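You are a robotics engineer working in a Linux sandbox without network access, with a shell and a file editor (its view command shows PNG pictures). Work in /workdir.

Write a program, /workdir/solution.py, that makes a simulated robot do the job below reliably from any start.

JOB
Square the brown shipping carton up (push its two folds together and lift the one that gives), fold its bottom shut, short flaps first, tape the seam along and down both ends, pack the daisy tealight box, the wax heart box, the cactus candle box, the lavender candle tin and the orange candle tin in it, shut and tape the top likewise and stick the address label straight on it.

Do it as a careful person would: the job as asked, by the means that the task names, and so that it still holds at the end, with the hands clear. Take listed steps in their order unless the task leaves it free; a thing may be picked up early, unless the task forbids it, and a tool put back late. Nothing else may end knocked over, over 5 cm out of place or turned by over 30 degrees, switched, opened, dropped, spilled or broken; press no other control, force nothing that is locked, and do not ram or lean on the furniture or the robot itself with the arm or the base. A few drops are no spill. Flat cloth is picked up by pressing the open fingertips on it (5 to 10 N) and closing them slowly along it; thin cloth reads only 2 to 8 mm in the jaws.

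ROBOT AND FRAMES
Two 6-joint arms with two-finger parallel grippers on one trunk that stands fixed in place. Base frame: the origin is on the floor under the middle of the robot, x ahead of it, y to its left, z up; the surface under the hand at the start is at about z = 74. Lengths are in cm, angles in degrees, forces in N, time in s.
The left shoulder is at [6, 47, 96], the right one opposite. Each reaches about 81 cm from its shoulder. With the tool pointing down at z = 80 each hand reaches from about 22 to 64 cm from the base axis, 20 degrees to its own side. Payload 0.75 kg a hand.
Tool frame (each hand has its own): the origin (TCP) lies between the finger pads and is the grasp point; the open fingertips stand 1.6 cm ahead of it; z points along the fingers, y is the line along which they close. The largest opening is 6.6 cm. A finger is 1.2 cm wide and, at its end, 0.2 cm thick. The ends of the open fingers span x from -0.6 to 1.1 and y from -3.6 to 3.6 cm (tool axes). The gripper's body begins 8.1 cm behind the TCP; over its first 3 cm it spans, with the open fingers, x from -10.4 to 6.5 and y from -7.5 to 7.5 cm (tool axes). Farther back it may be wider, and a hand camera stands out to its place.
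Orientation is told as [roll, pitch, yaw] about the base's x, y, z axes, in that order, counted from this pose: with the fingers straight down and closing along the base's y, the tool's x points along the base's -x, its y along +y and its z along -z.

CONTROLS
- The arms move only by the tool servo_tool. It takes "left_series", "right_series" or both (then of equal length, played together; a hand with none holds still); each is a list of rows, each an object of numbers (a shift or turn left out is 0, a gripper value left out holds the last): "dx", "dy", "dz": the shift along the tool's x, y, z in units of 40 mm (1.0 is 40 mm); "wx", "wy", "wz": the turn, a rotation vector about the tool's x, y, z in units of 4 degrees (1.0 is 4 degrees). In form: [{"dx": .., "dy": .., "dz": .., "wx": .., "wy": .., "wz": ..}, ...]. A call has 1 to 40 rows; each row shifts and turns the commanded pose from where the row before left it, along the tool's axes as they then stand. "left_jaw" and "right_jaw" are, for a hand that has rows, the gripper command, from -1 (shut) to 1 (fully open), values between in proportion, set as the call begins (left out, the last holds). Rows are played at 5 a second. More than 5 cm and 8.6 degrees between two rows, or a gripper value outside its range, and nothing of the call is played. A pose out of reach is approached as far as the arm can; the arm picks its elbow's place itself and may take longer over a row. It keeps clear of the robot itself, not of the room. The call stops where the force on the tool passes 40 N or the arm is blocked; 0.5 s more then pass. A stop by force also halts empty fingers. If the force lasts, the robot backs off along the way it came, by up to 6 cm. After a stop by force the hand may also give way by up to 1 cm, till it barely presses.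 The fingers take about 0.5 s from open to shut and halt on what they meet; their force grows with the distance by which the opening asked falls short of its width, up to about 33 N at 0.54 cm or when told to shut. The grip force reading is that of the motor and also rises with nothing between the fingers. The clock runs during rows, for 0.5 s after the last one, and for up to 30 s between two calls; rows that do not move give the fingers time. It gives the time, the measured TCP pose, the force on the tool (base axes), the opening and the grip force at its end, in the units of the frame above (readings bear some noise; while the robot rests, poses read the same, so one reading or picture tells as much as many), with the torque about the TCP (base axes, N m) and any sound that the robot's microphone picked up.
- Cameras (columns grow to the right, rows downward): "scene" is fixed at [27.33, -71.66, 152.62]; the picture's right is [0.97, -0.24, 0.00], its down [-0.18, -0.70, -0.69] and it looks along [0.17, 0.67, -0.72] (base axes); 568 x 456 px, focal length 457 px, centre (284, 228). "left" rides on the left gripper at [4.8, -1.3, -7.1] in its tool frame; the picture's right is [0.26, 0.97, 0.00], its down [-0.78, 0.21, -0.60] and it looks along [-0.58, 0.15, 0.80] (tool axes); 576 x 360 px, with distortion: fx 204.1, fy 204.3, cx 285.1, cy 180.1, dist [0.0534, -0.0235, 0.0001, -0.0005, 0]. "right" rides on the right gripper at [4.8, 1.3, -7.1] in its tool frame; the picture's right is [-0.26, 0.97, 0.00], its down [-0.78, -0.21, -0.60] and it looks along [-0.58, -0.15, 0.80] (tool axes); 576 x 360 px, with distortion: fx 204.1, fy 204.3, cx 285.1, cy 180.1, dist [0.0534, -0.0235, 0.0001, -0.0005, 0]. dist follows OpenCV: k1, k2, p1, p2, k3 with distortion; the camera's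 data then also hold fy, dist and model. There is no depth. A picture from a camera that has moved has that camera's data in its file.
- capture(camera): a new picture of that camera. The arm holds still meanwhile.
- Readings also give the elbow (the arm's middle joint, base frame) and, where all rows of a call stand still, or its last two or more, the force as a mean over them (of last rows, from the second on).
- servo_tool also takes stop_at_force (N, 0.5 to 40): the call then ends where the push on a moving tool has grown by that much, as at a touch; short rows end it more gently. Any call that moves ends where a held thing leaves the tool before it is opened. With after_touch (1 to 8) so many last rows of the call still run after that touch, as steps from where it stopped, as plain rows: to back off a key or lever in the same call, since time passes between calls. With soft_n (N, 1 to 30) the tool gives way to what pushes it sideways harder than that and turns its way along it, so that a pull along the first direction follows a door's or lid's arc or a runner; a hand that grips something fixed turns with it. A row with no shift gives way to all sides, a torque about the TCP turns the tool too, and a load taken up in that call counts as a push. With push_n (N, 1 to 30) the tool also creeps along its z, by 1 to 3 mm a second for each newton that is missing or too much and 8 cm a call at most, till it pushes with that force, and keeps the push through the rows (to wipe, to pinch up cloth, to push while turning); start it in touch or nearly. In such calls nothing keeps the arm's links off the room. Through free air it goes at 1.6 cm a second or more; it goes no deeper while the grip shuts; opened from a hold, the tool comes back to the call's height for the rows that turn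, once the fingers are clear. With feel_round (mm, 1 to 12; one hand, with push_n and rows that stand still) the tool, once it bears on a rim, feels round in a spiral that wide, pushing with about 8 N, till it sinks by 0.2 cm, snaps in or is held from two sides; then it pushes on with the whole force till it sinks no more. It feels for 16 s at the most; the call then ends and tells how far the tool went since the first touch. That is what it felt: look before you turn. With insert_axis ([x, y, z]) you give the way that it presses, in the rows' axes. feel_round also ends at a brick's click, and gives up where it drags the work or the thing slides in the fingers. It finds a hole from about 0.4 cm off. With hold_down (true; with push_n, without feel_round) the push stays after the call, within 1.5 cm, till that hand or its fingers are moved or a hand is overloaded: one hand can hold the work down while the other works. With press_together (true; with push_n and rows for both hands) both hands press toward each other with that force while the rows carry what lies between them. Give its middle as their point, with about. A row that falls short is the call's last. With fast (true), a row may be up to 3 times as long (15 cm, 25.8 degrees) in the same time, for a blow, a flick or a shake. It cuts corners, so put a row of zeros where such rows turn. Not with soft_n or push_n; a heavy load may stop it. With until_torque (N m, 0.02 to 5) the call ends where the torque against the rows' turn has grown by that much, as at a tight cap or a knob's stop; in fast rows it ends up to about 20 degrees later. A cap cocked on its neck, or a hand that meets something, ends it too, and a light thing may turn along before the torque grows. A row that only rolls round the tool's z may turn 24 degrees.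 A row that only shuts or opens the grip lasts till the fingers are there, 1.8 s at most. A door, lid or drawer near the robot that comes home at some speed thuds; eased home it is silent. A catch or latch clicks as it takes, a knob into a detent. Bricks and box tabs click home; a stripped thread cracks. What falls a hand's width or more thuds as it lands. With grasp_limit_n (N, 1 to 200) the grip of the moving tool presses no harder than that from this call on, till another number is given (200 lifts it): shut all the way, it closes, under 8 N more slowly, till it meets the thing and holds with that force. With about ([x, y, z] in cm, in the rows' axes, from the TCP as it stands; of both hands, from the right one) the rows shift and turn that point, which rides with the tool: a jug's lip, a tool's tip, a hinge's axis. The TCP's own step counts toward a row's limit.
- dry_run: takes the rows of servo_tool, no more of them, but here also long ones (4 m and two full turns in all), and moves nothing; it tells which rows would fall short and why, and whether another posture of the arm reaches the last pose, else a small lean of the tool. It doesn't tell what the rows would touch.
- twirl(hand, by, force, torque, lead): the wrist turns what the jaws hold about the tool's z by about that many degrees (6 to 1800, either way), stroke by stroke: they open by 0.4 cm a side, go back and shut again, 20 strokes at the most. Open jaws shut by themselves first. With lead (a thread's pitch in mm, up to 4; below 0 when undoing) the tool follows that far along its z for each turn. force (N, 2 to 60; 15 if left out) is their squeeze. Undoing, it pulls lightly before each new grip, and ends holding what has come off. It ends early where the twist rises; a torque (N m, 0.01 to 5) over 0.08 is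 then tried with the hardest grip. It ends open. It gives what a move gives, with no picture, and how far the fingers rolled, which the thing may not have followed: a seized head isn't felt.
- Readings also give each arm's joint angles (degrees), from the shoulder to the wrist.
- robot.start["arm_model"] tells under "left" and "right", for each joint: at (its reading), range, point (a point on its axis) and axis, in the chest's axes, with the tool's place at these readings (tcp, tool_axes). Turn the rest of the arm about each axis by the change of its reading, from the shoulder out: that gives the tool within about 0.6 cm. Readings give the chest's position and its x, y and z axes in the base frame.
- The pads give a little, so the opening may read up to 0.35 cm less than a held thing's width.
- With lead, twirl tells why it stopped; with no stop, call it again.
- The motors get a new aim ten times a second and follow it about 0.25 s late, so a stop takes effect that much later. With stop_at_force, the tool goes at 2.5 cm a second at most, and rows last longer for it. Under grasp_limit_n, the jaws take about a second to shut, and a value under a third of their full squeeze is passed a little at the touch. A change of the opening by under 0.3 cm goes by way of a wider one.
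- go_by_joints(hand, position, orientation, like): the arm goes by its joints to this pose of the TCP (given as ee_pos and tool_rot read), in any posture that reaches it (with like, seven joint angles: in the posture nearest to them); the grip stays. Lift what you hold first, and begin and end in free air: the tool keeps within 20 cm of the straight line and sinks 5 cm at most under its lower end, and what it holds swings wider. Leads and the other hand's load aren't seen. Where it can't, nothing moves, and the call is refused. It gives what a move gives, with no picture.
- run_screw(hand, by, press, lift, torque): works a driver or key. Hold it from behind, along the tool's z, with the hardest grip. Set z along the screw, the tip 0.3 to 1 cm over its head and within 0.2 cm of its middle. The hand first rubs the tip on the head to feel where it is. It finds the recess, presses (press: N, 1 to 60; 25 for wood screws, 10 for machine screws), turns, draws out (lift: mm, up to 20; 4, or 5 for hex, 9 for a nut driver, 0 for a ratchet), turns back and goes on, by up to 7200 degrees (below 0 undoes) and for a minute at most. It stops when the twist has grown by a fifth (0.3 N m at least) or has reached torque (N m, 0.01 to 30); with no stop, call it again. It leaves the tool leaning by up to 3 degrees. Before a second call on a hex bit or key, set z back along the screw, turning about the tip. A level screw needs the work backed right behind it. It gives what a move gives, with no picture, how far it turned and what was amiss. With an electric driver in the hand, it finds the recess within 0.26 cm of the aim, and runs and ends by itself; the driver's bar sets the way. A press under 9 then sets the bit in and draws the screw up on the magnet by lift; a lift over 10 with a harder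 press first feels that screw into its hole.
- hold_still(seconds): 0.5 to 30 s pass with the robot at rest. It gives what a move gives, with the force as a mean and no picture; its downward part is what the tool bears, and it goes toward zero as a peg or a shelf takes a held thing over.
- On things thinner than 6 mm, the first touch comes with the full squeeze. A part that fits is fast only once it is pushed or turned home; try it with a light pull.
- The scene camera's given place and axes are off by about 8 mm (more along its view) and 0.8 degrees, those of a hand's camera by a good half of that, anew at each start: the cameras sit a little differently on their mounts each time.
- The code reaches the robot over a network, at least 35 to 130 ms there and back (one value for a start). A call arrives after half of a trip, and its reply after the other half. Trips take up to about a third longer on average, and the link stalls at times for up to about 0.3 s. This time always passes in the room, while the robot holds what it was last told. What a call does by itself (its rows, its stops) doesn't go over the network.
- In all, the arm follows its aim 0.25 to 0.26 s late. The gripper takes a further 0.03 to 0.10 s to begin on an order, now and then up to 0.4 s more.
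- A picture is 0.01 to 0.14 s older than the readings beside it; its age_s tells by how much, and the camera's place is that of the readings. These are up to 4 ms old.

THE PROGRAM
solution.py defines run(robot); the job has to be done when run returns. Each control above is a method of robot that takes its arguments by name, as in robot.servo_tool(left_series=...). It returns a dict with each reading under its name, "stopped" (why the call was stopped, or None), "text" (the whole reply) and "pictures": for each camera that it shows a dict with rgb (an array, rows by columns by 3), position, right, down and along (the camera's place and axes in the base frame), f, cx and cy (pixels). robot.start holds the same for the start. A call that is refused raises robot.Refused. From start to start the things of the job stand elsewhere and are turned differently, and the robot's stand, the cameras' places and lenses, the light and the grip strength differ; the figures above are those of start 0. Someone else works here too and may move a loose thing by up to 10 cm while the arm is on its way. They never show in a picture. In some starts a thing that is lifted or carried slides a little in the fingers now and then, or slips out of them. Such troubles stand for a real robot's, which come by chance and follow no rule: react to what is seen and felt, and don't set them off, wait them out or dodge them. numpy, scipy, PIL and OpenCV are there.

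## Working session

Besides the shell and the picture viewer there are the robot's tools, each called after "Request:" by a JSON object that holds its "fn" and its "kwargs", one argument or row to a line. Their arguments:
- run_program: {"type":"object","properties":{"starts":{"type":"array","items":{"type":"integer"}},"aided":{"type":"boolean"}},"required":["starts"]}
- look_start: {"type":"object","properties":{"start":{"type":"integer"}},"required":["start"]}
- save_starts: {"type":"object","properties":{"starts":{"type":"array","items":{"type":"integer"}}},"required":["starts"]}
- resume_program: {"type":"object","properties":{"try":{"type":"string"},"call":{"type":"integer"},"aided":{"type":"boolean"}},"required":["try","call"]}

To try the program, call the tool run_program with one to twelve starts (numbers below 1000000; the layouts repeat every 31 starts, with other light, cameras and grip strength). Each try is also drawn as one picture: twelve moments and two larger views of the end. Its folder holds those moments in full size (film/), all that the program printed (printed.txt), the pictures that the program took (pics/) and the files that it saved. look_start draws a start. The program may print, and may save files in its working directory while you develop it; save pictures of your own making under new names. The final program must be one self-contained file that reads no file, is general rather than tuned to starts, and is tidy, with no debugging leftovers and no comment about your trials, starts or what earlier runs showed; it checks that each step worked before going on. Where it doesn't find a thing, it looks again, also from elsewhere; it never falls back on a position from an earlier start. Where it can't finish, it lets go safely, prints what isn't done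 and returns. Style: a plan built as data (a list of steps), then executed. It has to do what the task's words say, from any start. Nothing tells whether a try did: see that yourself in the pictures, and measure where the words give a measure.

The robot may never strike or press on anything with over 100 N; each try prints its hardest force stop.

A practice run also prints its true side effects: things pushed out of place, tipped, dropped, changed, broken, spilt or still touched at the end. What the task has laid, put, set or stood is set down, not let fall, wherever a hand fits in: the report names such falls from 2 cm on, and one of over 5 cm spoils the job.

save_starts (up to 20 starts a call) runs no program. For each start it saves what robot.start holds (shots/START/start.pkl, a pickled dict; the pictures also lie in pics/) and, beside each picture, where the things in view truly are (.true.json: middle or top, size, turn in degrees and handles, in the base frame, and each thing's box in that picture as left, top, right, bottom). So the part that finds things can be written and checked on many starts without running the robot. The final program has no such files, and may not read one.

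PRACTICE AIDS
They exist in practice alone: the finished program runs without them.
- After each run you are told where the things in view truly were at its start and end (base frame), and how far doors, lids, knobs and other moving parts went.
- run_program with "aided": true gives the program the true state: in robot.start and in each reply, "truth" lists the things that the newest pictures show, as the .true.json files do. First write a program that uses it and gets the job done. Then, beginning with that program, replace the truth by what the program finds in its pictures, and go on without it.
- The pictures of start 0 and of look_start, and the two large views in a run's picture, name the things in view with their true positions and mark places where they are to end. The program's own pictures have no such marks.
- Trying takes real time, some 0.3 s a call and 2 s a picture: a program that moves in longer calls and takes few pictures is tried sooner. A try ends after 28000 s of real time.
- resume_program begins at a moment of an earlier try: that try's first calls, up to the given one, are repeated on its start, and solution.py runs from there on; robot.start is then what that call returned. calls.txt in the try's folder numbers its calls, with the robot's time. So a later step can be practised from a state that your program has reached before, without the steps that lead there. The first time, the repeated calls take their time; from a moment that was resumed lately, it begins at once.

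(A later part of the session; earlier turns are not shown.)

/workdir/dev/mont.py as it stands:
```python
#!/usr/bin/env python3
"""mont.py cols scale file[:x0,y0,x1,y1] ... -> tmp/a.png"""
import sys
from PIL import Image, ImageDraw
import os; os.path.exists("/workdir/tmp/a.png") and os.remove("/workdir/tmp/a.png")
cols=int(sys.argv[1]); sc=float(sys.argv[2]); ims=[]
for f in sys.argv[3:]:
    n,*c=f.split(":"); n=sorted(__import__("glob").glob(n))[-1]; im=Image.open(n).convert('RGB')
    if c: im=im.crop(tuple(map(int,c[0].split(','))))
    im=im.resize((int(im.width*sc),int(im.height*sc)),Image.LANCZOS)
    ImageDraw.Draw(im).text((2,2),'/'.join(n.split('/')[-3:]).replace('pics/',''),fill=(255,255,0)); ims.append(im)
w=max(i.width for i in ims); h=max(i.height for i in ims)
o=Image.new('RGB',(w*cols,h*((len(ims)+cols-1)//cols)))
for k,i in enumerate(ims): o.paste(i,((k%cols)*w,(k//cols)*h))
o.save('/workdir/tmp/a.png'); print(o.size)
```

Request:
{"fn": "run_program", "kwargs": {
  "starts": [34,35,36,37,38,39,41,43],
  "aided": true
}}

```text
start 34: the program ran to its end; ended at 1525 s after 748 calls; force stops 0; side effects: none; picture: runs/078_start34/film.png
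truly, at the start (base frame, cm): brown shipping carton middle [49.8, -2.7, 74.2], turned -79.0 degrees; daisy tealight box middle [49.2, 28.1, 75.2], turned -32.0 degrees; brown shipping carton inside top [45.4, -3.5, 82.8], turned -79.0 degrees; wax heart box middle [37.0, 28.2, 75.3], turned 90.0 degrees; cactus candle box middle [40.9, 14.6, 76.0], turned 174.0 degrees; lavender candle tin middle [52.3, 18.1, 75.9], turned -145.0 degrees; orange candle tin middle [63.7, 30.6, 75.9], turned 106.0 degrees; address label middle [64.4, 18.6, 81.5], turned -105.0 degrees; brown shipping carton left bottom flap middle [40.3, -0.9, 74.9], turned to 0.0 degrees (shut 90.0, open 0.0); brown shipping carton front bottom flap middle [40.6, -4.4, 74.2], turned to 0.0 degrees (shut 90.0, open 0.0); brown shipping carton back bottom flap middle [43.7, -21.1, 75.2], turned to 0.0 degrees (shut 90.0, open 0.0); brown shipping carton left wall middle [49.2, 0.7, 74.9], turned to 2.0 degrees (shut 90.0, open 0.0); brown shipping carton back wall middle [52.9, -19.4, 75.2], turned to 178.0 degrees (shut 90.0, open 0.0); label feeder middle [66.9, 17.9, 77.7], turned -105.0 degrees; brown shipping carton left top flap middle [58.0, 2.4, 74.9], turned to 0.0 degrees (shut 90.0, open 0.0); brown shipping carton front top flap middle [59.0, -1.0, 74.2], turned to 0.0 degrees (shut 90.0, open 0.0)
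truly, at the end (base frame, cm): brown shipping carton middle [46.8, -11.7, 79.2], turned -50.0 degrees; address label middle [36.6, -19.1, 84.5], turned -140.0 degrees; brown shipping carton right top flap middle [45.2, -23.3, 83.9], turned to 90.0 degrees (shut 90.0, open 0.0); brown shipping carton back top flap middle [36.9, -20.1, 84.3], turned to 90.2 degrees (shut 90.0, open 0.0); brown shipping carton right wall middle [48.0, -26.6, 79.2], turned to 89.7 degrees (shut 90.0, open 0.0); brown shipping carton back wall middle [33.5, -22.8, 79.2], turned to 90.3 degrees (shut 90.0, open 0.0); red tape gun middle [55.5, -48.8, 76.9], turned 15.0 degrees; brown shipping carton front top flap middle [43.5, -14.4, 84.3], turned to 90.2 degrees (shut 90.0, open 0.0); brown shipping carton left top flap middle [35.2, -11.2, 83.9], turned to 90.0 degrees (shut 90.0, open 0.0)
truly, parts that move: brown shipping carton left bottom flap turns from 90 (shut) to 0 (open) degrees: 0 at the start, 0 to 153.7 on the way, 89.8 at the end; brown shipping carton front bottom flap turns from 90 (shut) to 0 (open) degrees: 0 at the start, 0 to 90.4 on the way, 90 at the end; brown shipping carton back bottom flap turns from 90 (shut) to 0 (open) degrees: 0 at the start, 0 to 90.5 on the way, 90 at the end; brown shipping carton left wall turns from 90 (shut) to 0 (open) degrees: 2 at the start, 2 to 135 on the way, 89.7 at the end; brown shipping carton back wall turns from 90 (shut) to 0 (open) degrees: 178 at the start, 45 to 178 on the way, 90.3 at the end; brown shipping carton left top flap turns from 90 (shut) to 0 (open) degrees: 0 at the start, 0 to 141.7 on the way, 90 at the end; brown shipping carton front top flap turns from 90 (shut) to 0 (open) degrees: 0 at the start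, -85.5 to 90.3 on the way, 90.2 at the end; brown shipping carton back top flap turns from 90 (shut) to 0 (open) degrees: 0 at the start, -84.2 to 90.3 on the way, 90.2 at the end

start 35: the program ran to its end; ended at 1317 s after 661 calls; force stops 0; side effects: none; picture: runs/078_start35/film.png
truly, at the start (base frame, cm): brown shipping carton middle [41.4, -9.1, 74.2], turned -90.0 degrees; daisy tealight box middle [45.7, 24.0, 75.2], turned -33.0 degrees; brown shipping carton inside top [36.9, -9.0, 82.8], turned -90.0 degrees; wax heart box middle [33.9, 23.8, 75.3], turned -17.0 degrees; cactus candle box middle [36.0, 11.3, 76.0], turned -90.0 degrees; lavender candle tin middle [45.3, 10.8, 75.9], turned 19.0 degrees; orange candle tin middle [62.4, 26.5, 75.9], turned -16.0 degrees; address label middle [57.6, 14.6, 81.5], turned -102.0 degrees; brown shipping carton left bottom flap middle [32.4, -5.5, 74.9], turned to 0.0 degrees (shut 90.0, open 0.0); brown shipping carton front bottom flap middle [32.0, -9.0, 74.2], turned to 0.0 degrees (shut 90.0, open 0.0); brown shipping carton left wall middle [41.4, -5.5, 74.9], turned to 2.0 degrees (shut 90.0, open 0.0); brown shipping carton back bottom flap middle [32.0, -26.0, 75.2], turned to 0.0 degrees (shut 90.0, open 0.0); brown shipping carton left top flap middle [50.4, -5.6, 74.9], turned to 0.0 degrees (shut 90.0, open 0.0); label feeder middle [60.1, 14.0, 77.7], turned -102.0 degrees; brown shipping carton back wall middle [41.3, -26.0, 75.2], turned to 178.0 degrees (shut 90.0, open 0.0); brown shipping carton front top flap middle [50.7, -9.1, 74.2], turned to 0.0 degrees (shut 90.0, open 0.0)
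truly, at the end (base frame, cm): brown shipping carton middle [47.4, -11.6, 79.2], turned -52.0 degrees; address label middle [36.8, -18.8, 84.5], turned -142.0 degrees; brown shipping carton back top flap middle [37.3, -19.8, 84.3], turned to 90.3 degrees (shut 90.0, open 0.0); brown shipping carton left top flap middle [35.8, -10.8, 83.9], turned to 90.0 degrees (shut 90.0, open 0.0); brown shipping carton back wall middle [33.9, -22.4, 79.2], turned to 90.5 degrees (shut 90.0, open 0.0); brown shipping carton right top flap middle [45.5, -23.2, 83.9], turned to 90.0 degrees (shut 90.0, open 0.0); brown shipping carton front top flap middle [44.0, -14.2, 84.3], turned to 90.2 degrees (shut 90.0, open 0.0); brown shipping carton left wall middle [33.1, -7.5, 79.2], turned to 89.5 degrees (shut 90.0, open 0.0); brown shipping carton right wall middle [48.2, -26.6, 79.2], turned to 89.5 degrees (shut 90.0, open 0.0)
truly, parts that move: brown shipping carton left bottom flap turns from 90 (shut) to 0 (open) degrees: 0 at the start, 0 to 150.3 on the way, 89.8 at the end; brown shipping carton front bottom flap turns from 90 (shut) to 0 (open) degrees: 0 at the start, -1.5 to 90.3 on the way, 90 at the end; brown shipping carton left wall turns from 90 (shut) to 0 (open) degrees: 2 at the start, 2 to 135 on the way, 89.5 at the end; brown shipping carton back bottom flap turns from 90 (shut) to 0 (open) degrees: 0 at the start, -1.5 to 90.3 on the way, 90 at the end; brown shipping carton left top flap turns from 90 (shut) to 0 (open) degrees: 0 at the start, 0 to 141.6 on the way, 90 at the end; brown shipping carton back wall turns from 90 (shut) to 0 (open) degrees: 178 at the start, 45 to 178 on the way, 90.5 at the end; brown shipping carton front top flap turns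 from 90 (shut) to 0 (open) degrees: 0 at the start, -86.7 to 90.3 on the way, 90.2 at the end; brown shipping carton right bottom flap turns from 90 (shut) to 0 (open) degrees: -0 at the start, -0 to 151.5 on the way, 89.8 at the end

start 36: the program ran to its end; ended at 1479 s after 709 calls; force stops 0; side effects: none; picture: runs/078_start36/film.png
truly, at the start (base frame, cm): daisy tealight box middle [51.1, 17.7, 75.2], turned 110.0 degrees; brown shipping carton inside top [44.7, -11.0, 82.8], turned -95.0 degrees; wax heart box middle [39.2, 19.6, 75.3], turned 85.0 degrees; cactus candle box middle [40.7, 11.1, 76.0], turned 176.0 degrees; lavender candle tin middle [32.8, -4.4, 75.9], turned -4.0 degrees; orange candle tin middle [68.5, 21.3, 75.9], turned 46.0 degrees; address label middle [62.6, 7.4, 81.5], turned -72.0 degrees; brown shipping carton front bottom flap middle [39.8, -10.6, 74.2], turned to 0.0 degrees (shut 90.0, open 0.0); brown shipping carton left bottom flap middle [40.5, -7.1, 74.9], turned to 0.0 degrees (shut 90.0, open 0.0); brown shipping carton back bottom flap middle [38.1, -27.5, 75.2], turned to 0.0 degrees (shut 90.0, open 0.0); brown shipping carton right bottom flap middle [38.2, -31.0, 74.5], turned to -0.0 degrees (shut 90.0, open 0.0); brown shipping carton left wall middle [49.4, -8.0, 74.9], turned to 2.0 degrees (shut 90.0, open 0.0); brown shipping carton back wall middle [47.5, -28.4, 75.2], turned to 178.0 degrees (shut 90.0, open 0.0); brown shipping carton right wall middle [47.1, -31.9, 74.5], turned to 2.0 degrees (shut 90.0, open 0.0); brown shipping carton left top flap middle [58.4, -8.8, 74.9], turned to 0.0 degrees (shut 90.0, open 0.0); brown shipping carton front top flap middle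 [58.4, -12.4, 74.2], turned to 0.0 degrees (shut 90.0, open 0.0)
truly, at the end (base frame, cm): brown shipping carton middle [47.4, -11.3, 79.2], turned -50.0 degrees; address label middle [37.2, -18.6, 84.5], turned -140.0 degrees; brown shipping carton back top flap middle [37.4, -19.7, 84.3], turned to 90.2 degrees (shut 90.0, open 0.0); brown shipping carton right top flap middle [45.8, -22.9, 83.9], turned to 90.0 degrees (shut 90.0, open 0.0); brown shipping carton back wall middle [34.1, -22.5, 79.2], turned to 90.5 degrees (shut 90.0, open 0.0); brown shipping carton front top flap middle [44.1, -14.0, 84.3], turned to 90.2 degrees (shut 90.0, open 0.0); brown shipping carton left top flap middle [35.8, -10.8, 83.9], turned to 90.0 degrees (shut 90.0, open 0.0); brown shipping carton right wall middle [48.5, -26.3, 79.2], turned to 89.5 degrees (shut 90.0, open 0.0); brown shipping carton left wall middle [33.0, -7.5, 79.2], turned to 89.5 degrees (shut 90.0, open 0.0)
truly, parts that move: brown shipping carton front bottom flap turns from 90 (shut) to 0 (open) degrees: 0 at the start, 0 to 90.4 on the way, 90 at the end; brown shipping carton left bottom flap turns from 90 (shut) to 0 (open) degrees: 0 at the start, 0 to 155.4 on the way, 89.8 at the end; brown shipping carton back bottom flap turns from 90 (shut) to 0 (open) degrees: 0 at the start, 0 to 90.3 on the way, 90 at the end; brown shipping carton right bottom flap turns from 90 (shut) to 0 (open) degrees: -0 at the start, -0.2 to 152.5 on the way, 89.7 at the end; brown shipping carton left wall turns from 90 (shut) to 0 (open) degrees: 2 at the start, 2 to 135 on the way, 89.5 at the end; brown shipping carton back wall turns from 90 (shut) to 0 (open) degrees: 178 at the start, 45 to 178 on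 the way, 90.5 at the end; brown shipping carton right wall turns from 90 (shut) to 0 (open) degrees: 2 at the start, 2 to 135 on the way, 89.5 at the end; brown shipping carton left top flap turns from 90 (shut) to 0 (open) degrees: 0 at the start, -0.5 to 141.6 on the way, 90 at the end

start 37: the program ran to its end; ended at 1408 s after 702 calls; force stops 0; side effects: none; picture: runs/078_start37/film.png
truly, at the start (base frame, cm): brown shipping carton middle [40.8, -13.6, 74.2], turned -86.0 degrees; daisy tealight box middle [46.2, 21.8, 75.2], turned -91.0 degrees; brown shipping carton inside top [36.3, -13.9, 82.8], turned -86.0 degrees; wax heart box middle [34.6, 19.2, 75.3], turned 26.0 degrees; cactus candle box middle [34.1, 8.0, 76.0], turned -143.0 degrees; lavender candle tin middle [48.3, 7.9, 75.9], turned -92.0 degrees; orange candle tin middle [56.1, 24.3, 75.9], turned 119.0 degrees; address label middle [57.7, 12.3, 81.5], turned -94.0 degrees; brown shipping carton left bottom flap middle [31.6, -10.7, 74.9], turned to 0.0 degrees (shut 90.0, open 0.0); brown shipping carton left wall middle [40.6, -10.1, 74.9], turned to 2.0 degrees (shut 90.0, open 0.0); brown shipping carton front bottom flap middle [31.4, -14.2, 74.2], turned to 0.0 degrees (shut 90.0, open 0.0); brown shipping carton left top flap middle [49.5, -9.5, 74.9], turned to 0.0 degrees (shut 90.0, open 0.0); brown shipping carton front top flap middle [50.2, -12.9, 74.2], turned to 0.0 degrees (shut 90.0, open 0.0); brown shipping carton back bottom flap middle [32.6, -31.2, 75.2], turned to 0.0 degrees (shut 90.0, open 0.0); brown shipping carton back wall middle [41.9, -30.5, 75.2], turned to 178.0 degrees (shut 90.0, open 0.0); label feeder middle [60.3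, 12.1, 77.7], turned -94.0 degrees
truly, at the end (base frame, cm): brown shipping carton middle [48.1, -11.6, 79.2], turned -52.0 degrees; wax heart box middle [49.2, -21.5, 76.0], turned -138.0 degrees; address label middle [57.7, 12.3, 81.5], turned -94.0 degrees; label feeder middle [60.3, 12.1, 77.7], turned -94.0 degrees; care cards box middle [82.8, 19.0, 77.0], turned -92.0 degrees; red tape gun middle [44.4, -53.6, 76.9], turned 8.0 degrees; brown shipping carton back top flap middle [37.1, -20.1, 86.9], turned to 53.2 degrees (shut 90.0, open 0.0); brown shipping carton right top flap middle [46.0, -23.1, 84.1], turned to 87.8 degrees (shut 90.0, open 0.0); brown shipping carton front top flap middle [45.4, -13.7, 86.9], turned to 53.3 degrees (shut 90.0, open 0.0); brown shipping carton left wall middle [33.8, -7.2, 79.2], turned to 89.6 degrees (shut 90.0, open 0.0); brown shipping carton left top flap middle [36.5, -10.6, 84.1], turned to 87.8 degrees (shut 90.0, open 0.0); brown shipping carton right wall middle [48.7, -26.5, 79.2], turned to 89.6 degrees (shut 90.0, open 0.0); brown shipping carton back wall middle [34.4, -22.2, 79.2], turned to 90.4 degrees (shut 90.0, open 0.0)
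truly, parts that move: brown shipping carton left bottom flap turns from 90 (shut) to 0 (open) degrees: 0 at the start, -0.1 to 155.9 on the way, 89.8 at the end; brown shipping carton left wall turns from 90 (shut) to 0 (open) degrees: 2 at the start, 2 to 135 on the way, 89.6 at the end; brown shipping carton front bottom flap turns from 90 (shut) to 0 (open) degrees: 0 at the start, -1.5 to 90.4 on the way, 90 at the end; brown shipping carton left top flap turns from 90 (shut) to 0 (open) degrees: 0 at the start, 0 to 141.4 on the way, 87.8 at the end; brown shipping carton front top flap turns from 90 (shut) to 0 (open) degrees: 0 at the start, -87.9 to 90.3 on the way, 53.3 at the end; brown shipping carton back bottom flap turns from 90 (shut) to 0 (open) degrees: 0 at the start, -1.5 to 90.3 on the way, 90 at the end; brown shipping carton back wall turns from 90 (shut) to 0 (open) degrees: 178 at the start, 45 to 178 on the way, 90.4 at the end; brown shipping carton back top flap turns from 90 (shut) to 0 (open) degrees: 0 at the start, -90.5 to 90.3 on the way, 53.2 at the end

start 38: the program ran to its end; ended at 270 s after 148 calls; force stops 3, the hardest at 60 N; side effects: none; picture: runs/078_start38/film.png
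truly, at the start (base frame, cm): brown shipping carton middle [45.7, -11.8, 74.2], turned -80.0 degrees; daisy tealight box middle [44.6, 24.4, 75.2], turned 152.0 degrees; brown shipping carton inside top [41.3, -12.7, 82.8], turned -80.0 degrees; wax heart box middle [60.4, 26.6, 75.3], turned 18.0 degrees; cactus candle box middle [34.3, 10.5, 76.0], turned 175.0 degrees; lavender candle tin middle [46.0, 8.7, 75.9], turned -10.0 degrees; orange candle tin middle [32.1, 21.5, 75.9], turned -123.0 degrees; address label middle [59.7, 12.9, 81.5], turned -77.0 degrees; brown shipping carton left bottom flap middle [36.2, -10.0, 74.9], turned to 0.0 degrees (shut 90.0, open 0.0); brown shipping carton front bottom flap middle [36.5, -13.5, 74.2], turned to 0.0 degrees (shut 90.0, open 0.0); brown shipping carton left wall middle [45.1, -8.4, 74.9], turned to 2.0 degrees (shut 90.0, open 0.0); brown shipping carton left top flap middle [53.9, -6.8, 74.9], turned to 0.0 degrees (shut 90.0, open 0.0); brown shipping carton front top flap middle [54.9, -10.2, 74.2], turned to 0.0 degrees (shut 90.0, open 0.0); brown shipping carton back bottom flap middle [39.6, -30.3, 75.2], turned to 0.0 degrees (shut 90.0, open 0.0); brown shipping carton back wall middle [48.8, -28.6, 75.2], turned to 178.0 degrees (shut 90.0, open 0.0); brown shipping carton right bottom flap middle [40.6, -33.6, 74.5], turned to -0.0 degrees (shut 90.0, open 0.0)
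truly, at the end (base frame, cm): daisy tealight box middle [44.6, 24.4, 75.2], turned 152.0 degrees; brown shipping carton inside top [41.3, -12.7, 82.8], turned -80.0 degrees; wax heart box middle [60.4, 26.6, 75.3], turned 18.0 degrees; cactus candle box middle [34.3, 10.5, 76.0], turned 175.0 degrees; lavender candle tin middle [42.9, 16.3, 75.9], turned -11.0 degrees; orange candle tin middle [32.1, 21.5, 75.9], turned -123.0 degrees; address label middle [59.7, 12.9, 81.5], turned -77.0 degrees; label feeder middle [62.2, 13.5, 77.7], turned -77.0 degrees; brown shipping carton left top flap middle [53.9, -6.8, 74.9], turned to 0.0 degrees (shut 90.0, open 0.0); brown shipping carton left wall middle [45.1, -8.4, 74.9], turned to 2.0 degrees (shut 90.0, open 0.0); brown shipping carton front top flap middle [54.9, -10.2, 74.2], turned to 0.0 degrees (shut 90.0, open 0.0); brown shipping carton back bottom flap middle [39.6, -30.3, 75.2], turned to 0.0 degrees (shut 90.0, open 0.0); care cards box middle [82.8, 19.0, 77.0], turned -92.0 degrees; brown shipping carton right bottom flap middle [40.6, -33.6, 74.5], turned to -0.0 degrees (shut 90.0, open 0.0); brown shipping carton left bottom flap middle [36.2, -10.0, 74.9], turned to 0.0 degrees (shut 90.0, open 0.0); brown shipping carton back wall middle [48.8, -28.6, 75.2], turned to 178.0 degrees (shut 90.0, open 0.0)
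truly, parts that move: brown shipping carton left bottom flap turns from 90 (shut) to 0 (open) degrees: 0 at the start, 0 to 0 on the way, 0 at the end; brown shipping carton front bottom flap turns from 90 (shut) to 0 (open) degrees: 0 at the start, 0 to 0 on the way, 0 at the end; brown shipping carton left wall turns from 90 (shut) to 0 (open) degrees: 2 at the start, 2 to 2 on the way, 2 at the end; brown shipping carton left top flap turns from 90 (shut) to 0 (open) degrees: 0 at the start, 0 to 0 on the way, 0 at the end; brown shipping carton front top flap turns from 90 (shut) to 0 (open) degrees: 0 at the start, 0 to 0 on the way, 0 at the end; brown shipping carton back bottom flap turns from 90 (shut) to 0 (open) degrees: 0 at the start, 0 to 0 on the way, 0 at the end; brown shipping carton back wall turns from 90 (shut) to 0 (open) degrees: 178 at the start, 178 to 178 on the way, 178 at the end; brown shipping carton right bottom flap turns from 90 (shut) to 0 (open) degrees: -0 at the start, -0 to -0 on the way, -0 at the end

start 39: the program ran to its end; ended at 1319 s after 654 calls; force stops 0; side effects: none; picture: runs/078_start39/film.png
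truly, at the start (base frame, cm): brown shipping carton middle [38.1, -11.1, 74.2], turned -91.0 degrees; daisy tealight box middle [43.0, 19.6, 75.2], turned -132.0 degrees; brown shipping carton inside top [33.6, -11.1, 82.8], turned -91.0 degrees; wax heart box middle [33.2, 24.3, 75.3], turned -93.0 degrees; cactus candle box middle [37.4, 7.5, 76.0], turned -27.0 degrees; lavender candle tin middle [45.5, 7.5, 75.9], turned -91.0 degrees; orange candle tin middle [58.2, 24.0, 75.9], turned 156.0 degrees; address label middle [58.8, 10.8, 81.5], turned -98.0 degrees; brown shipping carton left bottom flap middle [29.1, -7.5, 74.9], turned to 0.0 degrees (shut 90.0, open 0.0); label feeder middle [61.4, 10.5, 77.7], turned -98.0 degrees; brown shipping carton front bottom flap middle [28.7, -11.0, 74.2], turned to 0.0 degrees (shut 90.0, open 0.0); brown shipping carton left wall middle [38.1, -7.6, 74.9], turned to 2.0 degrees (shut 90.0, open 0.0); brown shipping carton left top flap middle [47.1, -7.7, 74.9], turned to 0.0 degrees (shut 90.0, open 0.0); brown shipping carton back bottom flap middle [28.5, -28.0, 75.2], turned to 0.0 degrees (shut 90.0, open 0.0); brown shipping carton back wall middle [37.9, -28.1, 75.2], turned to 178.0 degrees (shut 90.0, open 0.0); brown shipping carton front top flap middle [47.4, -11.2, 74.2], turned to 0.0 degrees (shut 90.0, open 0.0)
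truly, at the end (base frame, cm): brown shipping carton middle [46.1, -12.1, 79.2], turned -50.0 degrees; address label middle [36.0, -19.4, 84.5], turned -140.0 degrees; brown shipping carton back top flap middle [36.1, -20.4, 84.3], turned to 90.3 degrees (shut 90.0, open 0.0); brown shipping carton left top flap middle [34.4, -11.6, 83.9], turned to 90.0 degrees (shut 90.0, open 0.0); brown shipping carton back wall middle [32.7, -23.2, 79.2], turned to 90.1 degrees (shut 90.0, open 0.0); brown shipping carton front top flap middle [42.8, -14.8, 84.3], turned to 90.2 degrees (shut 90.0, open 0.0); brown shipping carton right top flap middle [44.4, -23.7, 83.9], turned to 90.0 degrees (shut 90.0, open 0.0); brown shipping carton left wall middle [31.7, -8.2, 79.2], turned to 89.9 degrees (shut 90.0, open 0.0); brown shipping carton right wall middle [47.2, -27.0, 79.2], turned to 89.9 degrees (shut 90.0, open 0.0)
truly, parts that move: brown shipping carton left bottom flap turns from 90 (shut) to 0 (open) degrees: 0 at the start, 0 to 151 on the way, 89.8 at the end; brown shipping carton front bottom flap turns from 90 (shut) to 0 (open) degrees: 0 at the start, 0 to 90.5 on the way, 90 at the end; brown shipping carton left wall turns from 90 (shut) to 0 (open) degrees: 2 at the start, 2 to 135 on the way, 89.9 at the end; brown shipping carton left top flap turns from 90 (shut) to 0 (open) degrees: 0 at the start, 0 to 141.4 on the way, 90 at the end; brown shipping carton back bottom flap turns from 90 (shut) to 0 (open) degrees: 0 at the start, 0 to 90.5 on the way, 90 at the end; brown shipping carton back wall turns from 90 (shut) to 0 (open) degrees: 178 at the start, 45 to 178 on the way, 90.1 at the end; brown shipping carton front top flap turns from 90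 (shut) to 0 (open) degrees: 0 at the start, -86.5 to 90.3 on the way, 90.2 at the end; brown shipping carton back top flap turns from 90 (shut) to 0 (open) degrees: 0 at the start, -83 to 90.3 on the way, 90.3 at the end

start 41: the program ran to its end; ended at 628 s after 282 calls; force stops 0; side effects: none; picture: runs/078_start41/film.png
truly, at the start (base frame, cm): brown shipping carton middle [49.8, -3.5, 74.2], turned -90.0 degrees; daisy tealight box middle [45.3, 27.0, 75.2], turned -87.0 degrees; brown shipping carton inside top [45.3, -3.5, 82.8], turned -90.0 degrees; wax heart box middle [37.3, 30.6, 75.3], turned -7.0 degrees; cactus candle box middle [32.7, 14.9, 76.0], turned -177.0 degrees; lavender candle tin middle [47.9, 13.5, 75.9], turned 88.0 degrees; orange candle tin middle [59.6, 30.8, 75.9], turned 119.0 degrees; address label middle [60.8, 18.0, 81.5], turned -90.0 degrees; label feeder middle [63.4, 18.0, 77.7], turned -90.0 degrees; brown shipping carton left bottom flap middle [40.8, 0.0, 74.9], turned to 0.0 degrees (shut 90.0, open 0.0); brown shipping carton front bottom flap middle [40.4, -3.5, 74.2], turned to 0.0 degrees (shut 90.0, open 0.0); brown shipping carton back bottom flap middle [40.4, -20.5, 75.2], turned to 0.0 degrees (shut 90.0, open 0.0); brown shipping carton left wall middle [49.8, 0.0, 74.9], turned to 2.0 degrees (shut 90.0, open 0.0); brown shipping carton right bottom flap middle [40.8, -24.0, 74.5], turned to -0.0 degrees (shut 90.0, open 0.0); brown shipping carton back wall middle [49.8, -20.5, 75.2], turned to 178.0 degrees (shut 90.0, open 0.0); brown shipping carton right wall middle [49.8, -24.0, 74.5], turned to 2.0 degrees (shut 90.0, open 0.0)
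truly, at the end (base frame, cm): brown shipping carton middle [47.1, -11.7, 79.2], turned -51.0 degrees; daisy tealight box middle [45.3, 27.0, 75.2], turned -87.0 degrees; wax heart box middle [37.3, 30.6, 75.3], turned -7.0 degrees; cactus candle box middle [32.7, 14.9, 76.0], turned -177.0 degrees; lavender candle tin middle [41.8, 16.4, 75.9], turned 88.0 degrees; orange candle tin middle [59.6, 30.8, 75.9], turned 119.0 degrees; address label middle [60.8, 18.0, 81.5], turned -90.0 degrees; label feeder middle [63.4, 18.0, 77.7], turned -90.0 degrees; brown shipping carton back top flap middle [33.8, -22.9, 88.6], turned to -0.5 degrees (shut 90.0, open 0.0); brown shipping carton left top flap middle [32.8, -7.8, 88.2], turned to 0.0 degrees (shut 90.0, open 0.0); brown shipping carton front top flap middle [47.1, -11.6, 88.6], turned to -1.3 degrees (shut 90.0, open 0.0); brown shipping carton right top flap middle [48.1, -26.7, 88.2], turned to -0.0 degrees (shut 90.0, open 0.0); brown shipping carton back wall middle [33.8, -22.9, 79.2], turned to 91.5 degrees (shut 90.0, open 0.0); brown shipping carton left wall middle [32.8, -7.8, 79.2], turned to 88.5 degrees (shut 90.0, open 0.0); care cards box middle [87.8, 24.0, 77.0], turned -92.0 degrees; brown shipping carton right wall middle [48.1, -26.8, 79.2], turned to 88.5 degrees (shut 90.0, open 0.0)
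truly, parts that move: brown shipping carton left bottom flap turns from 90 (shut) to 0 (open) degrees: 0 at the start, 0 to 151.2 on the way, 90 at the end; brown shipping carton front bottom flap turns from 90 (shut) to 0 (open) degrees: 0 at the start, 0 to 90.4 on the way, 90.2 at the end; brown shipping carton back bottom flap turns from 90 (shut) to 0 (open) degrees: 0 at the start, 0 to 90.4 on the way, 90.2 at the end; brown shipping carton left wall turns from 90 (shut) to 0 (open) degrees: 2 at the start, 2 to 135 on the way, 88.5 at the end; brown shipping carton right bottom flap turns from 90 (shut) to 0 (open) degrees: -0 at the start, -0 to 155 on the way, 90 at the end; brown shipping carton back wall turns from 90 (shut) to 0 (open) degrees: 178 at the start, 45 to 178 on the way, 91.5 at the end; brown shipping carton right wall turns from 90 (shut) to 0 (open) degrees: 2 at the start, 2 to 135 on the way, 88.5 at the end; brown shipping carton left top flap turns from 90 (shut) to 0 (open) degrees: 0 at the start, 0 to 0 on the way, 0 at the end

start 43: the program ran to its end; ended at 1270 s after 629 calls; force stops 0; side effects: none; picture: runs/078_start43/film.png
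truly, at the start (base frame, cm): daisy tealight box middle [43.0, 14.9, 75.2], turned -172.0 degrees; brown shipping carton inside top [40.4, -8.4, 82.8], turned -105.0 degrees; wax heart box middle [32.3, 22.8, 75.3], turned -4.0 degrees; cactus candle box middle [32.9, 12.4, 76.0], turned -24.0 degrees; lavender candle tin middle [59.4, 24.7, 75.9], turned 23.0 degrees; orange candle tin middle [49.1, 26.1, 75.9], turned 106.0 degrees; address label middle [57.3, 11.5, 81.5], turned -84.0 degrees; brown shipping carton front bottom flap middle [35.7, -7.1, 74.2], turned to 0.0 degrees (shut 90.0, open 0.0); brown shipping carton left bottom flap middle [37.0, -3.8, 74.9], turned to 0.0 degrees (shut 90.0, open 0.0); brown shipping carton back bottom flap middle [31.2, -23.5, 75.2], turned to 0.0 degrees (shut 90.0, open 0.0); brown shipping carton left wall middle [45.7, -6.2, 74.9], turned to 2.0 degrees (shut 90.0, open 0.0); brown shipping carton back wall middle [40.3, -26.0, 75.2], turned to 178.0 degrees (shut 90.0, open 0.0); label feeder middle [59.9, 11.8, 77.7], turned -84.0 degrees; brown shipping carton left top flap middle [54.3, -8.5, 74.9], turned to 0.0 degrees (shut 90.0, open 0.0); brown shipping carton front top flap middle [53.8, -12.0, 74.2], turned to 0.0 degrees (shut 90.0, open 0.0); brown shipping carton back top flap middle [49.3, -28.4, 75.2], turned to 0.0 degrees (shut 90.0, open 0.0)
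truly, at the end (base frame, cm): brown shipping carton middle [47.2, -11.4, 79.2], turned -50.0 degrees; address label middle [36.8, -18.9, 84.5], turned -139.0 degrees; brown shipping carton right top flap middle [45.6, -23.1, 83.9], turned to 90.0 degrees (shut 90.0, open 0.0); red tape gun middle [49.3, -53.4, 76.9], turned -26.0 degrees; brown shipping carton back top flap middle [37.3, -19.8, 84.3], turned to 90.3 degrees (shut 90.0, open 0.0); brown shipping carton right wall middle [48.4, -26.4, 79.2], turned to 89.6 degrees (shut 90.0, open 0.0); brown shipping carton back wall middle [34.0, -22.6, 79.2], turned to 90.4 degrees (shut 90.0, open 0.0); brown shipping carton front top flap middle [43.9, -14.2, 84.3], turned to 90.2 degrees (shut 90.0, open 0.0); brown shipping carton left top flap middle [35.6, -11.0, 83.9], turned to 90.0 degrees (shut 90.0, open 0.0)
truly, parts that move: brown shipping carton front bottom flap turns from 90 (shut) to 0 (open) degrees: 0 at the start, -0.6 to 90.3 on the way, 90 at the end; brown shipping carton left bottom flap turns from 90 (shut) to 0 (open) degrees: 0 at the start, 0 to 151.6 on the way, 89.8 at the end; brown shipping carton back bottom flap turns from 90 (shut) to 0 (open) degrees: 0 at the start, -1.1 to 90.3 on the way, 90 at the end; brown shipping carton left wall turns from 90 (shut) to 0 (open) degrees: 2 at the start, 2 to 135 on the way, 89.6 at the end; brown shipping carton back wall turns from 90 (shut) to 0 (open) degrees: 178 at the start, 45 to 178 on the way, 90.4 at the end; brown shipping carton left top flap turns from 90 (shut) to 0 (open) degrees: 0 at the start, 0 to 141.5 on the way, 90 at the end; brown shipping carton front top flap turns from 90 (shut) to 0 (open) degrees: 0 at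 the start, -88.8 to 90.3 on the way, 90.2 at the end; brown shipping carton back top flap turns from 90 (shut) to 0 (open) degrees: 0 at the start, -91.8 to 90.3 on the way, 90.3 at the end
```

```bash
cd /workdir; W=190 dev/tr
```

```text
#### runs/078_start34
  [318 t=677.8 step 14:] #326 !!TROUBLE the wax heart box has been moved pack/hand_over/shift_good/pick_up/confirm d=[-0.1 0 -0] dyaw=-1 tilt 90 lW 89 rW 89 B:?,?,?,? T:0,0,?,-47
  [576 t=1159.5 step 21:] #609 !!TROUBLE the tape has parted tape_seam/run/roll d=[-0.4 0 -0] dyaw=-1 tilt 90 lW 90 rW 90 B:?,?,?,? T:90,90,90,90
  [649 t=1315.9 step 21:]  TEXT 686 ['heard: snap, rip']
FINISHED
wall 1258 cpu 85
#### runs/078_start35
  [44 t=105.4 step 2:] #65 !!TROUBLE the lavender candle tin has been moved make_room/shift_good/pick_up/confirm d=[-0.2 -0.2 0] dyaw=0 tilt 0 lW 2 B:0,0,0,0 T:0,?,0,?
FINISHED
wall 1050 cpu 78
#### runs/078_start36
  [62 t=151.5 step 4:] #71 !!TROUBLE the carton has stayed flat square_up d=[0.8 0 2.8] dyaw=2 tilt 13 lW 2 rW 2 B:0,0,?,? T:0,0,0,?
  [94 t=211.0 step 4:] #103 !!TROUBLE the carton has stayed flat square_up d=[0.5 -0.6 2.7] dyaw=0 tilt 13 lW 2 rW 2 B:0,0,0,? T:1,0,?,?
  [162 t=365.6 step 6:] #168 !!TROUBLE the left arm does not reach [33.6 -9.6 91] (joints [65 56 30 -4 80 15]) fold_short_flaps/push/stroke/joints_for d=[0 -0.4 0] dyaw=0 tilt 90 lW 89 rW 89 B:0,0,1,0 T:1,0,0,?
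FINISHED
wall 1133 cpu 86
#### runs/078_start37
  [116 t=264.7 step 8:] #125 !!TROUBLE a move ended early: stopped in row 12 (right hand): the held thing left the tool; the commanded pose is now the measured one tape_seam/take_gun/move/stroke/play d=[-0.1 -0 0] 
  [546 t=1086.4 step 21:] #565 !!TROUBLE the tape gun sits askew in the hand tape_seam/bring_gun_up d=[-0.2 -0.1 -0] dyaw=0 tilt 90 lW 90 rW 90 B:?,?,?,? T:90,90,90,90
  [606 t=1206.1 step 21:] #621 !!TROUBLE the tape gun sits askew in the hand tape_seam/bring_gun_up d=[-0.3 -0.1 -0] dyaw=0 tilt 90 lW 90 B:?,?,?,? T:90,90,90,90
  [665 t=1326.5 step 21:] #680 !!TROUBLE the tape gun sits askew in the hand tape_seam/bring_gun_up d=[-0.3 -0.2 -0] dyaw=0 tilt 90 lW 90 rW 90 B:?,?,?,? T:90,?,90,90
FAILED fold the top's long flaps
wall 1129 cpu 86
#### runs/078_start38
  [66 t=142.3 step 4:] #73 !!TROUBLE a move ended early: stopped in row 5 (right hand) square_up/together/stroke/play d=[0.2 -0 0] dyaw=0 tilt 0 lW 2 B:0,0,?,? T:0,0,0,0
  [95 t=187.2 step 4:] #102 !!TROUBLE a move ended early: stopped in row 5 (right hand) square_up/together/stroke/play d=[0.1 -0 0] dyaw=0 tilt 0 lW 2 rW 2 B:0,0,?,? T:0,0,?,0
  [124 t=232.8 step 4:] #131 !!TROUBLE a move ended early: stopped in row 6 (right hand) square_up/together/stroke/play d=[0.1 -0 0] dyaw=0 tilt 0 lW 2 rW 2 B:0,0,?,? T:0,?,0,0
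FAILED make room for the carton
wall 185 cpu 23
#### runs/078_start39
FINISHED
wall 1040 cpu 72
#### runs/078_start41
  [217 t=499.7 step 12:]  TEXT 219 ['right hand out of reach, approached as far as the arm can: row 16 (row 16: the arm would meet the other arm; short by 1.3 cm and 2.0 degrees)']
  [217 t=499.7 step 12:] #220 !!TROUBLE a move ended early: out of reach open_wide/approach/travel/play d=[0.4 -0.6 -0] dyaw=0 tilt 90 lW 88 B:90,?,90,90 T:0,0,1,4
  [217 t=499.7 step 12:]  TEXT 242 ['right hand out of reach, approached as far as the arm can: row 19 (row 19: the arm would meet the other arm; short by 0.9 cm and 7.0 degrees)']
  [217 t=499.7 step 12:] #243 !!TROUBLE a move ended early: out of reach open_wide/approach/travel/play d=[0 -0.3 -0] dyaw=0 tilt 90 lW 88 rW 88 B:90,?,90,? T:0,0,-1,-0
  [217 t=499.7 step 12:]  TEXT 263 ['right hand out of reach, approached as far as the arm can: row 19 (row 19: the arm would meet the other arm; short by 1.0 cm and 7.0 degrees)']
  [217 t=499.7 step 12:] #264 !!TROUBLE a move ended early: out of reach open_wide/approach/travel/play d=[-0 -0.3 -0] dyaw=0 tilt 90 lW 88 rW 88 B:90,?,90,? T:0,0,-1,-0
FAILED open the top wide
wall 470 cpu 43
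#### runs/078_start43
  [534 t=1076.2 step 21:]  TEXT 569 ['heard: snap, rip, snap, rip']
FINISHED
wall 983 cpu 71
```

```bash
cd /workdir; grep -h "in hand\|label (\|truly addr" runs/078_start{37,34,35,36,39,43}/log.txt | sed 's/  */ /g' | cut -c1-140; grep "hang\|gun tilt" runs/078_start37/log.txt | tail -8; for s in 34 43; do W=150 dev/lg 078_start$s 21 | grep " tape " | grep -B2 -A1 SNAP; done; python3 dev/mont.py 3 0.8 runs/078_start37/c56{2_s,3_l,4_r}.png runs/078_start38/c07{1_r,3_s}.png runs/078_start41/c220_s.png
```

```text
 in hand [-0.33 -0.04 -0.3 -0.11 -3.82 -0.14] [0.12 0.08 0.14 0.92 1.39 0.87] 0.46
 in hand [-0.06 -0.03 -0.64 -0.04 -0.85 -0.3 ] [0.12 0.08 0.16 0.94 0.89 0.9 ] 0.36
 in hand [-0.08 -0.04 -0.34 -0.16 -1.93 -0.14] [0.09 0.07 0.11 0.9 0.63 0.86] 0.27
 in hand [-0.34 -0.04 -0.19 -0.16 -3.61 -0.07] [0.11 0.08 0.13 0.92 0.92 0.85] 0.3
 in hand [-0.32 -0.02 -0.08 -0.26 -2.36 0.18] [0.08 0.08 0.13 0.84 0.73 0.74] 0.84
 in hand [-0.61 -0.03 -0.09 -0.21 -3.29 0.1 ] [0.07 0.08 0.13 0.84 0.71 0.76] 0.88
 in hand [-0.39 -0.03 -0.16 -0.2 -1.9 0.14] [0.07 0.08 0.13 0.82 0.72 0.75] 0.78
 label in hand [-0.43 -0.12 1.66 -2.58] [0.09 0.07 0.76 0.62] 0.75
 label in hand [-0.38 -0.11 1.61 -2.46] [0.07 0.06 0.57 0.49] 0.79
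 label (array([0.86, 3.97, 5.22]), np.float64(0.4))
#746 truly addres r 0 in tool [ 0.7 -4.1 21.2] in carton [0.7 4. 5.3] yaw 90 tilt 0 w 6.59 lag [ 0. 0. -0.] 
 in hand [-0.29 -0.04 -0.25 0.09 -0.16 -0.45] [0.09 0.09 0.18 0.87 1.05 0.76] 0.92
 in hand [-0.38 -0.04 -0.13 0.02 -0.93 -0.39] [0.09 0.09 0.18 0.9 0.97 0.75] 0.92
 label in hand [-0. -0.06 0.14 -2.44] [0.08 0.1 0.87 0.71] 0.66
 label in hand [-0.03 -0.12 0.17 -2.68] [0.08 0.08 0.69 0.61] 0.65
 label (array([0.86, 4.12, 5.22]), np.float64(-0.2))
#659 truly addres r 0 in tool [ 2.1 -3.5 22.4] in carton [0.7 4.1 5.3] yaw 89 tilt 0 w 6.57 lag [0. 0. 0.1] 
 in hand [-0.39 -0.01 -0.05 -0.11 -3.62 -0.11] [0.17 0.08 0.3 0.94 2.05 0.88] 0.72
 in hand [-0.33 -0.05 -0.21 -0.16 -0.43 -0.08] [0.15 0.09 0.28 0.92 1.81 0.87] 0.9
 label in hand [ 0.05 0.3 0.45 -2.16] [0.06 0.09 0.82 0.61] 0.65
 label in hand [ 0.05 0.22 0.8 -2.28] [0.05 0.07 0.59 0.48] 0.69
 label (array([0.82, 3.77, 5.22]), np.float64(0.1))
#707 truly addres r 0 in tool [ 2.1 -3. 22.6] in carton [0.6 3.6 5.3] yaw -90 tilt 0 w 6.61 lag [ 0. -0.1 0.3] 
 in hand [-0.36 -0.02 0.17 -0.13 -2.83 0.22] [0.08 0.08 0.13 0.86 0.71 0.77] 0.83
 in hand [-0.32 -0.01 0.24 -0.17 -3.1 0.12] [0.08 0.09 0.13 0.85 0.67 0.77] 0.95
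 label in hand [-0.07 -0.08 -0.04 -2.66] [0.21 0.16 1.76 1.01] 0.62
 label in hand [ 0.01 -0.14 -0.03 -2.37] [0.1 0.1 0.91 0.55] 0.64
 label (array([0.82, 3.79, 5.22]), np.float64(-0.1))
#652 truly addres r 0 in tool [ 0.9 -4.5 21.1] in carton [1. 4.7 5.3] yaw 90 tilt 0 w 6.57 lag [ 0. -0. 0.1] 
 in hand [ 0.06 -0.02 -0.35 0.01 -2.1 -0.05] [0.1 0.07 0.14 0.92 0.9 0.85] 0.5
 in hand [-0.09 -0.03 -0.45 0.07 -2.39 -0.16] [0.11 0.07 0.17 0.92 0.87 0.86] 0.48
 label in hand [-0.04 0.45 0.18 -2.43] [0.12 0.07 0.82 0.6 ] 0.66
 label in hand [-0.01 0.42 0.23 -2.4 ] [0.08 0.06 0.62 0.48] 0.72
 label (array([0.9 , 4.09, 5.22]), np.float64(0.5))
#627 truly addres r 0 in tool [ 2.3 -3.5 22.8] in carton [1. 3.9 5.3] yaw -89 tilt 0 w 6.6 lag [-0. -0. 0.2] 
   gun tilt [35.  0.] 0.7
#614 hang [-0.  -0.1 -0.3] [ 1. -2. -1.] 32.7
#615 hang [-0.1 -0.1 -0.3] [ 1. -2. -1.] 13.7
#616 hang [-0.1 -0.1 -0.3] [ 1. -2. -1.] 32.4
   gun tilt [30.  0.] 0.8
#673 hang [-0.3 -0.2 -0.3] [ 1. -4. -1.] 33.7
#674 hang [-0.2 -0.1 -0.2] [ 1. -3. -1.] 13.7
#675 hang [-0.3 -0.2 -0.2] [ 1. -4. -1.] 33.3
#600 tape [-2 5.2 0 -15 9 0.7 0] est [-2.6 -0.2 6.4] -14 true [-2.1 1.5 6.4] -16 rips 0 
#605 tape [1.2 5.2 0 -15 9 0.7 1.5] est [0.7 -0.2 6.2] -14 true [1.1 1.5 6.4] -16 rips 0 
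#606 tape [4.4 5.2 0 -15 9 0.7 3] est [3.8 0.1 6] -13 true [4.5 2.3 6.4] -16 rips 0 SNAP 
#609 !!TROUBLE the tape has parted tape_seam/run/roll d=[-0.4 0 -0] dyaw=-1 tilt 90 lW 90 rW 90 B:?,?,?,? T:90,90,90,90
--
#683 tape [12.4 2.6 90 66 5 0 0] est [12.4 -0.9 3.3] 68 true [13.3 0.4 2.1] 63 rips 1 
#684 tape [12.4 1.1 90 65 6.5 0.7 0] est [12 -1 1.8] 67 true [13.3 0.5 0.2] 60 rips 1 
#686 tape [12.4 1.1 90 50 4.5 1] est [11.5 -1 1.7] 52 true [13.5 1 0.3] 44 rips 1 SNAP 
== mark 688 t=1404.0 cpu=79 next 22: put the tape gun back
#566 tape [12.4 2.6 90 66 5 0 0] est [12.8 -0.5 3.6] 68 true [13.7 1.1 2] 64 rips 1 
#567 tape [12.4 1.1 90 65 6.5 0.7 0] est [12.3 -0.7 2.1] 67 true [13.7 0.8 -0] 60 rips 1 
#569 tape [12.4 1.1 90 50 4.5 1] est [11.9 -0.6 2.1] 52 true [13.8 1 0.3] 45 rips 2 SNAP 
== mark 571 t=1156.0 cpu=66 next 22: put the tape gun back
(1380, 728)
```

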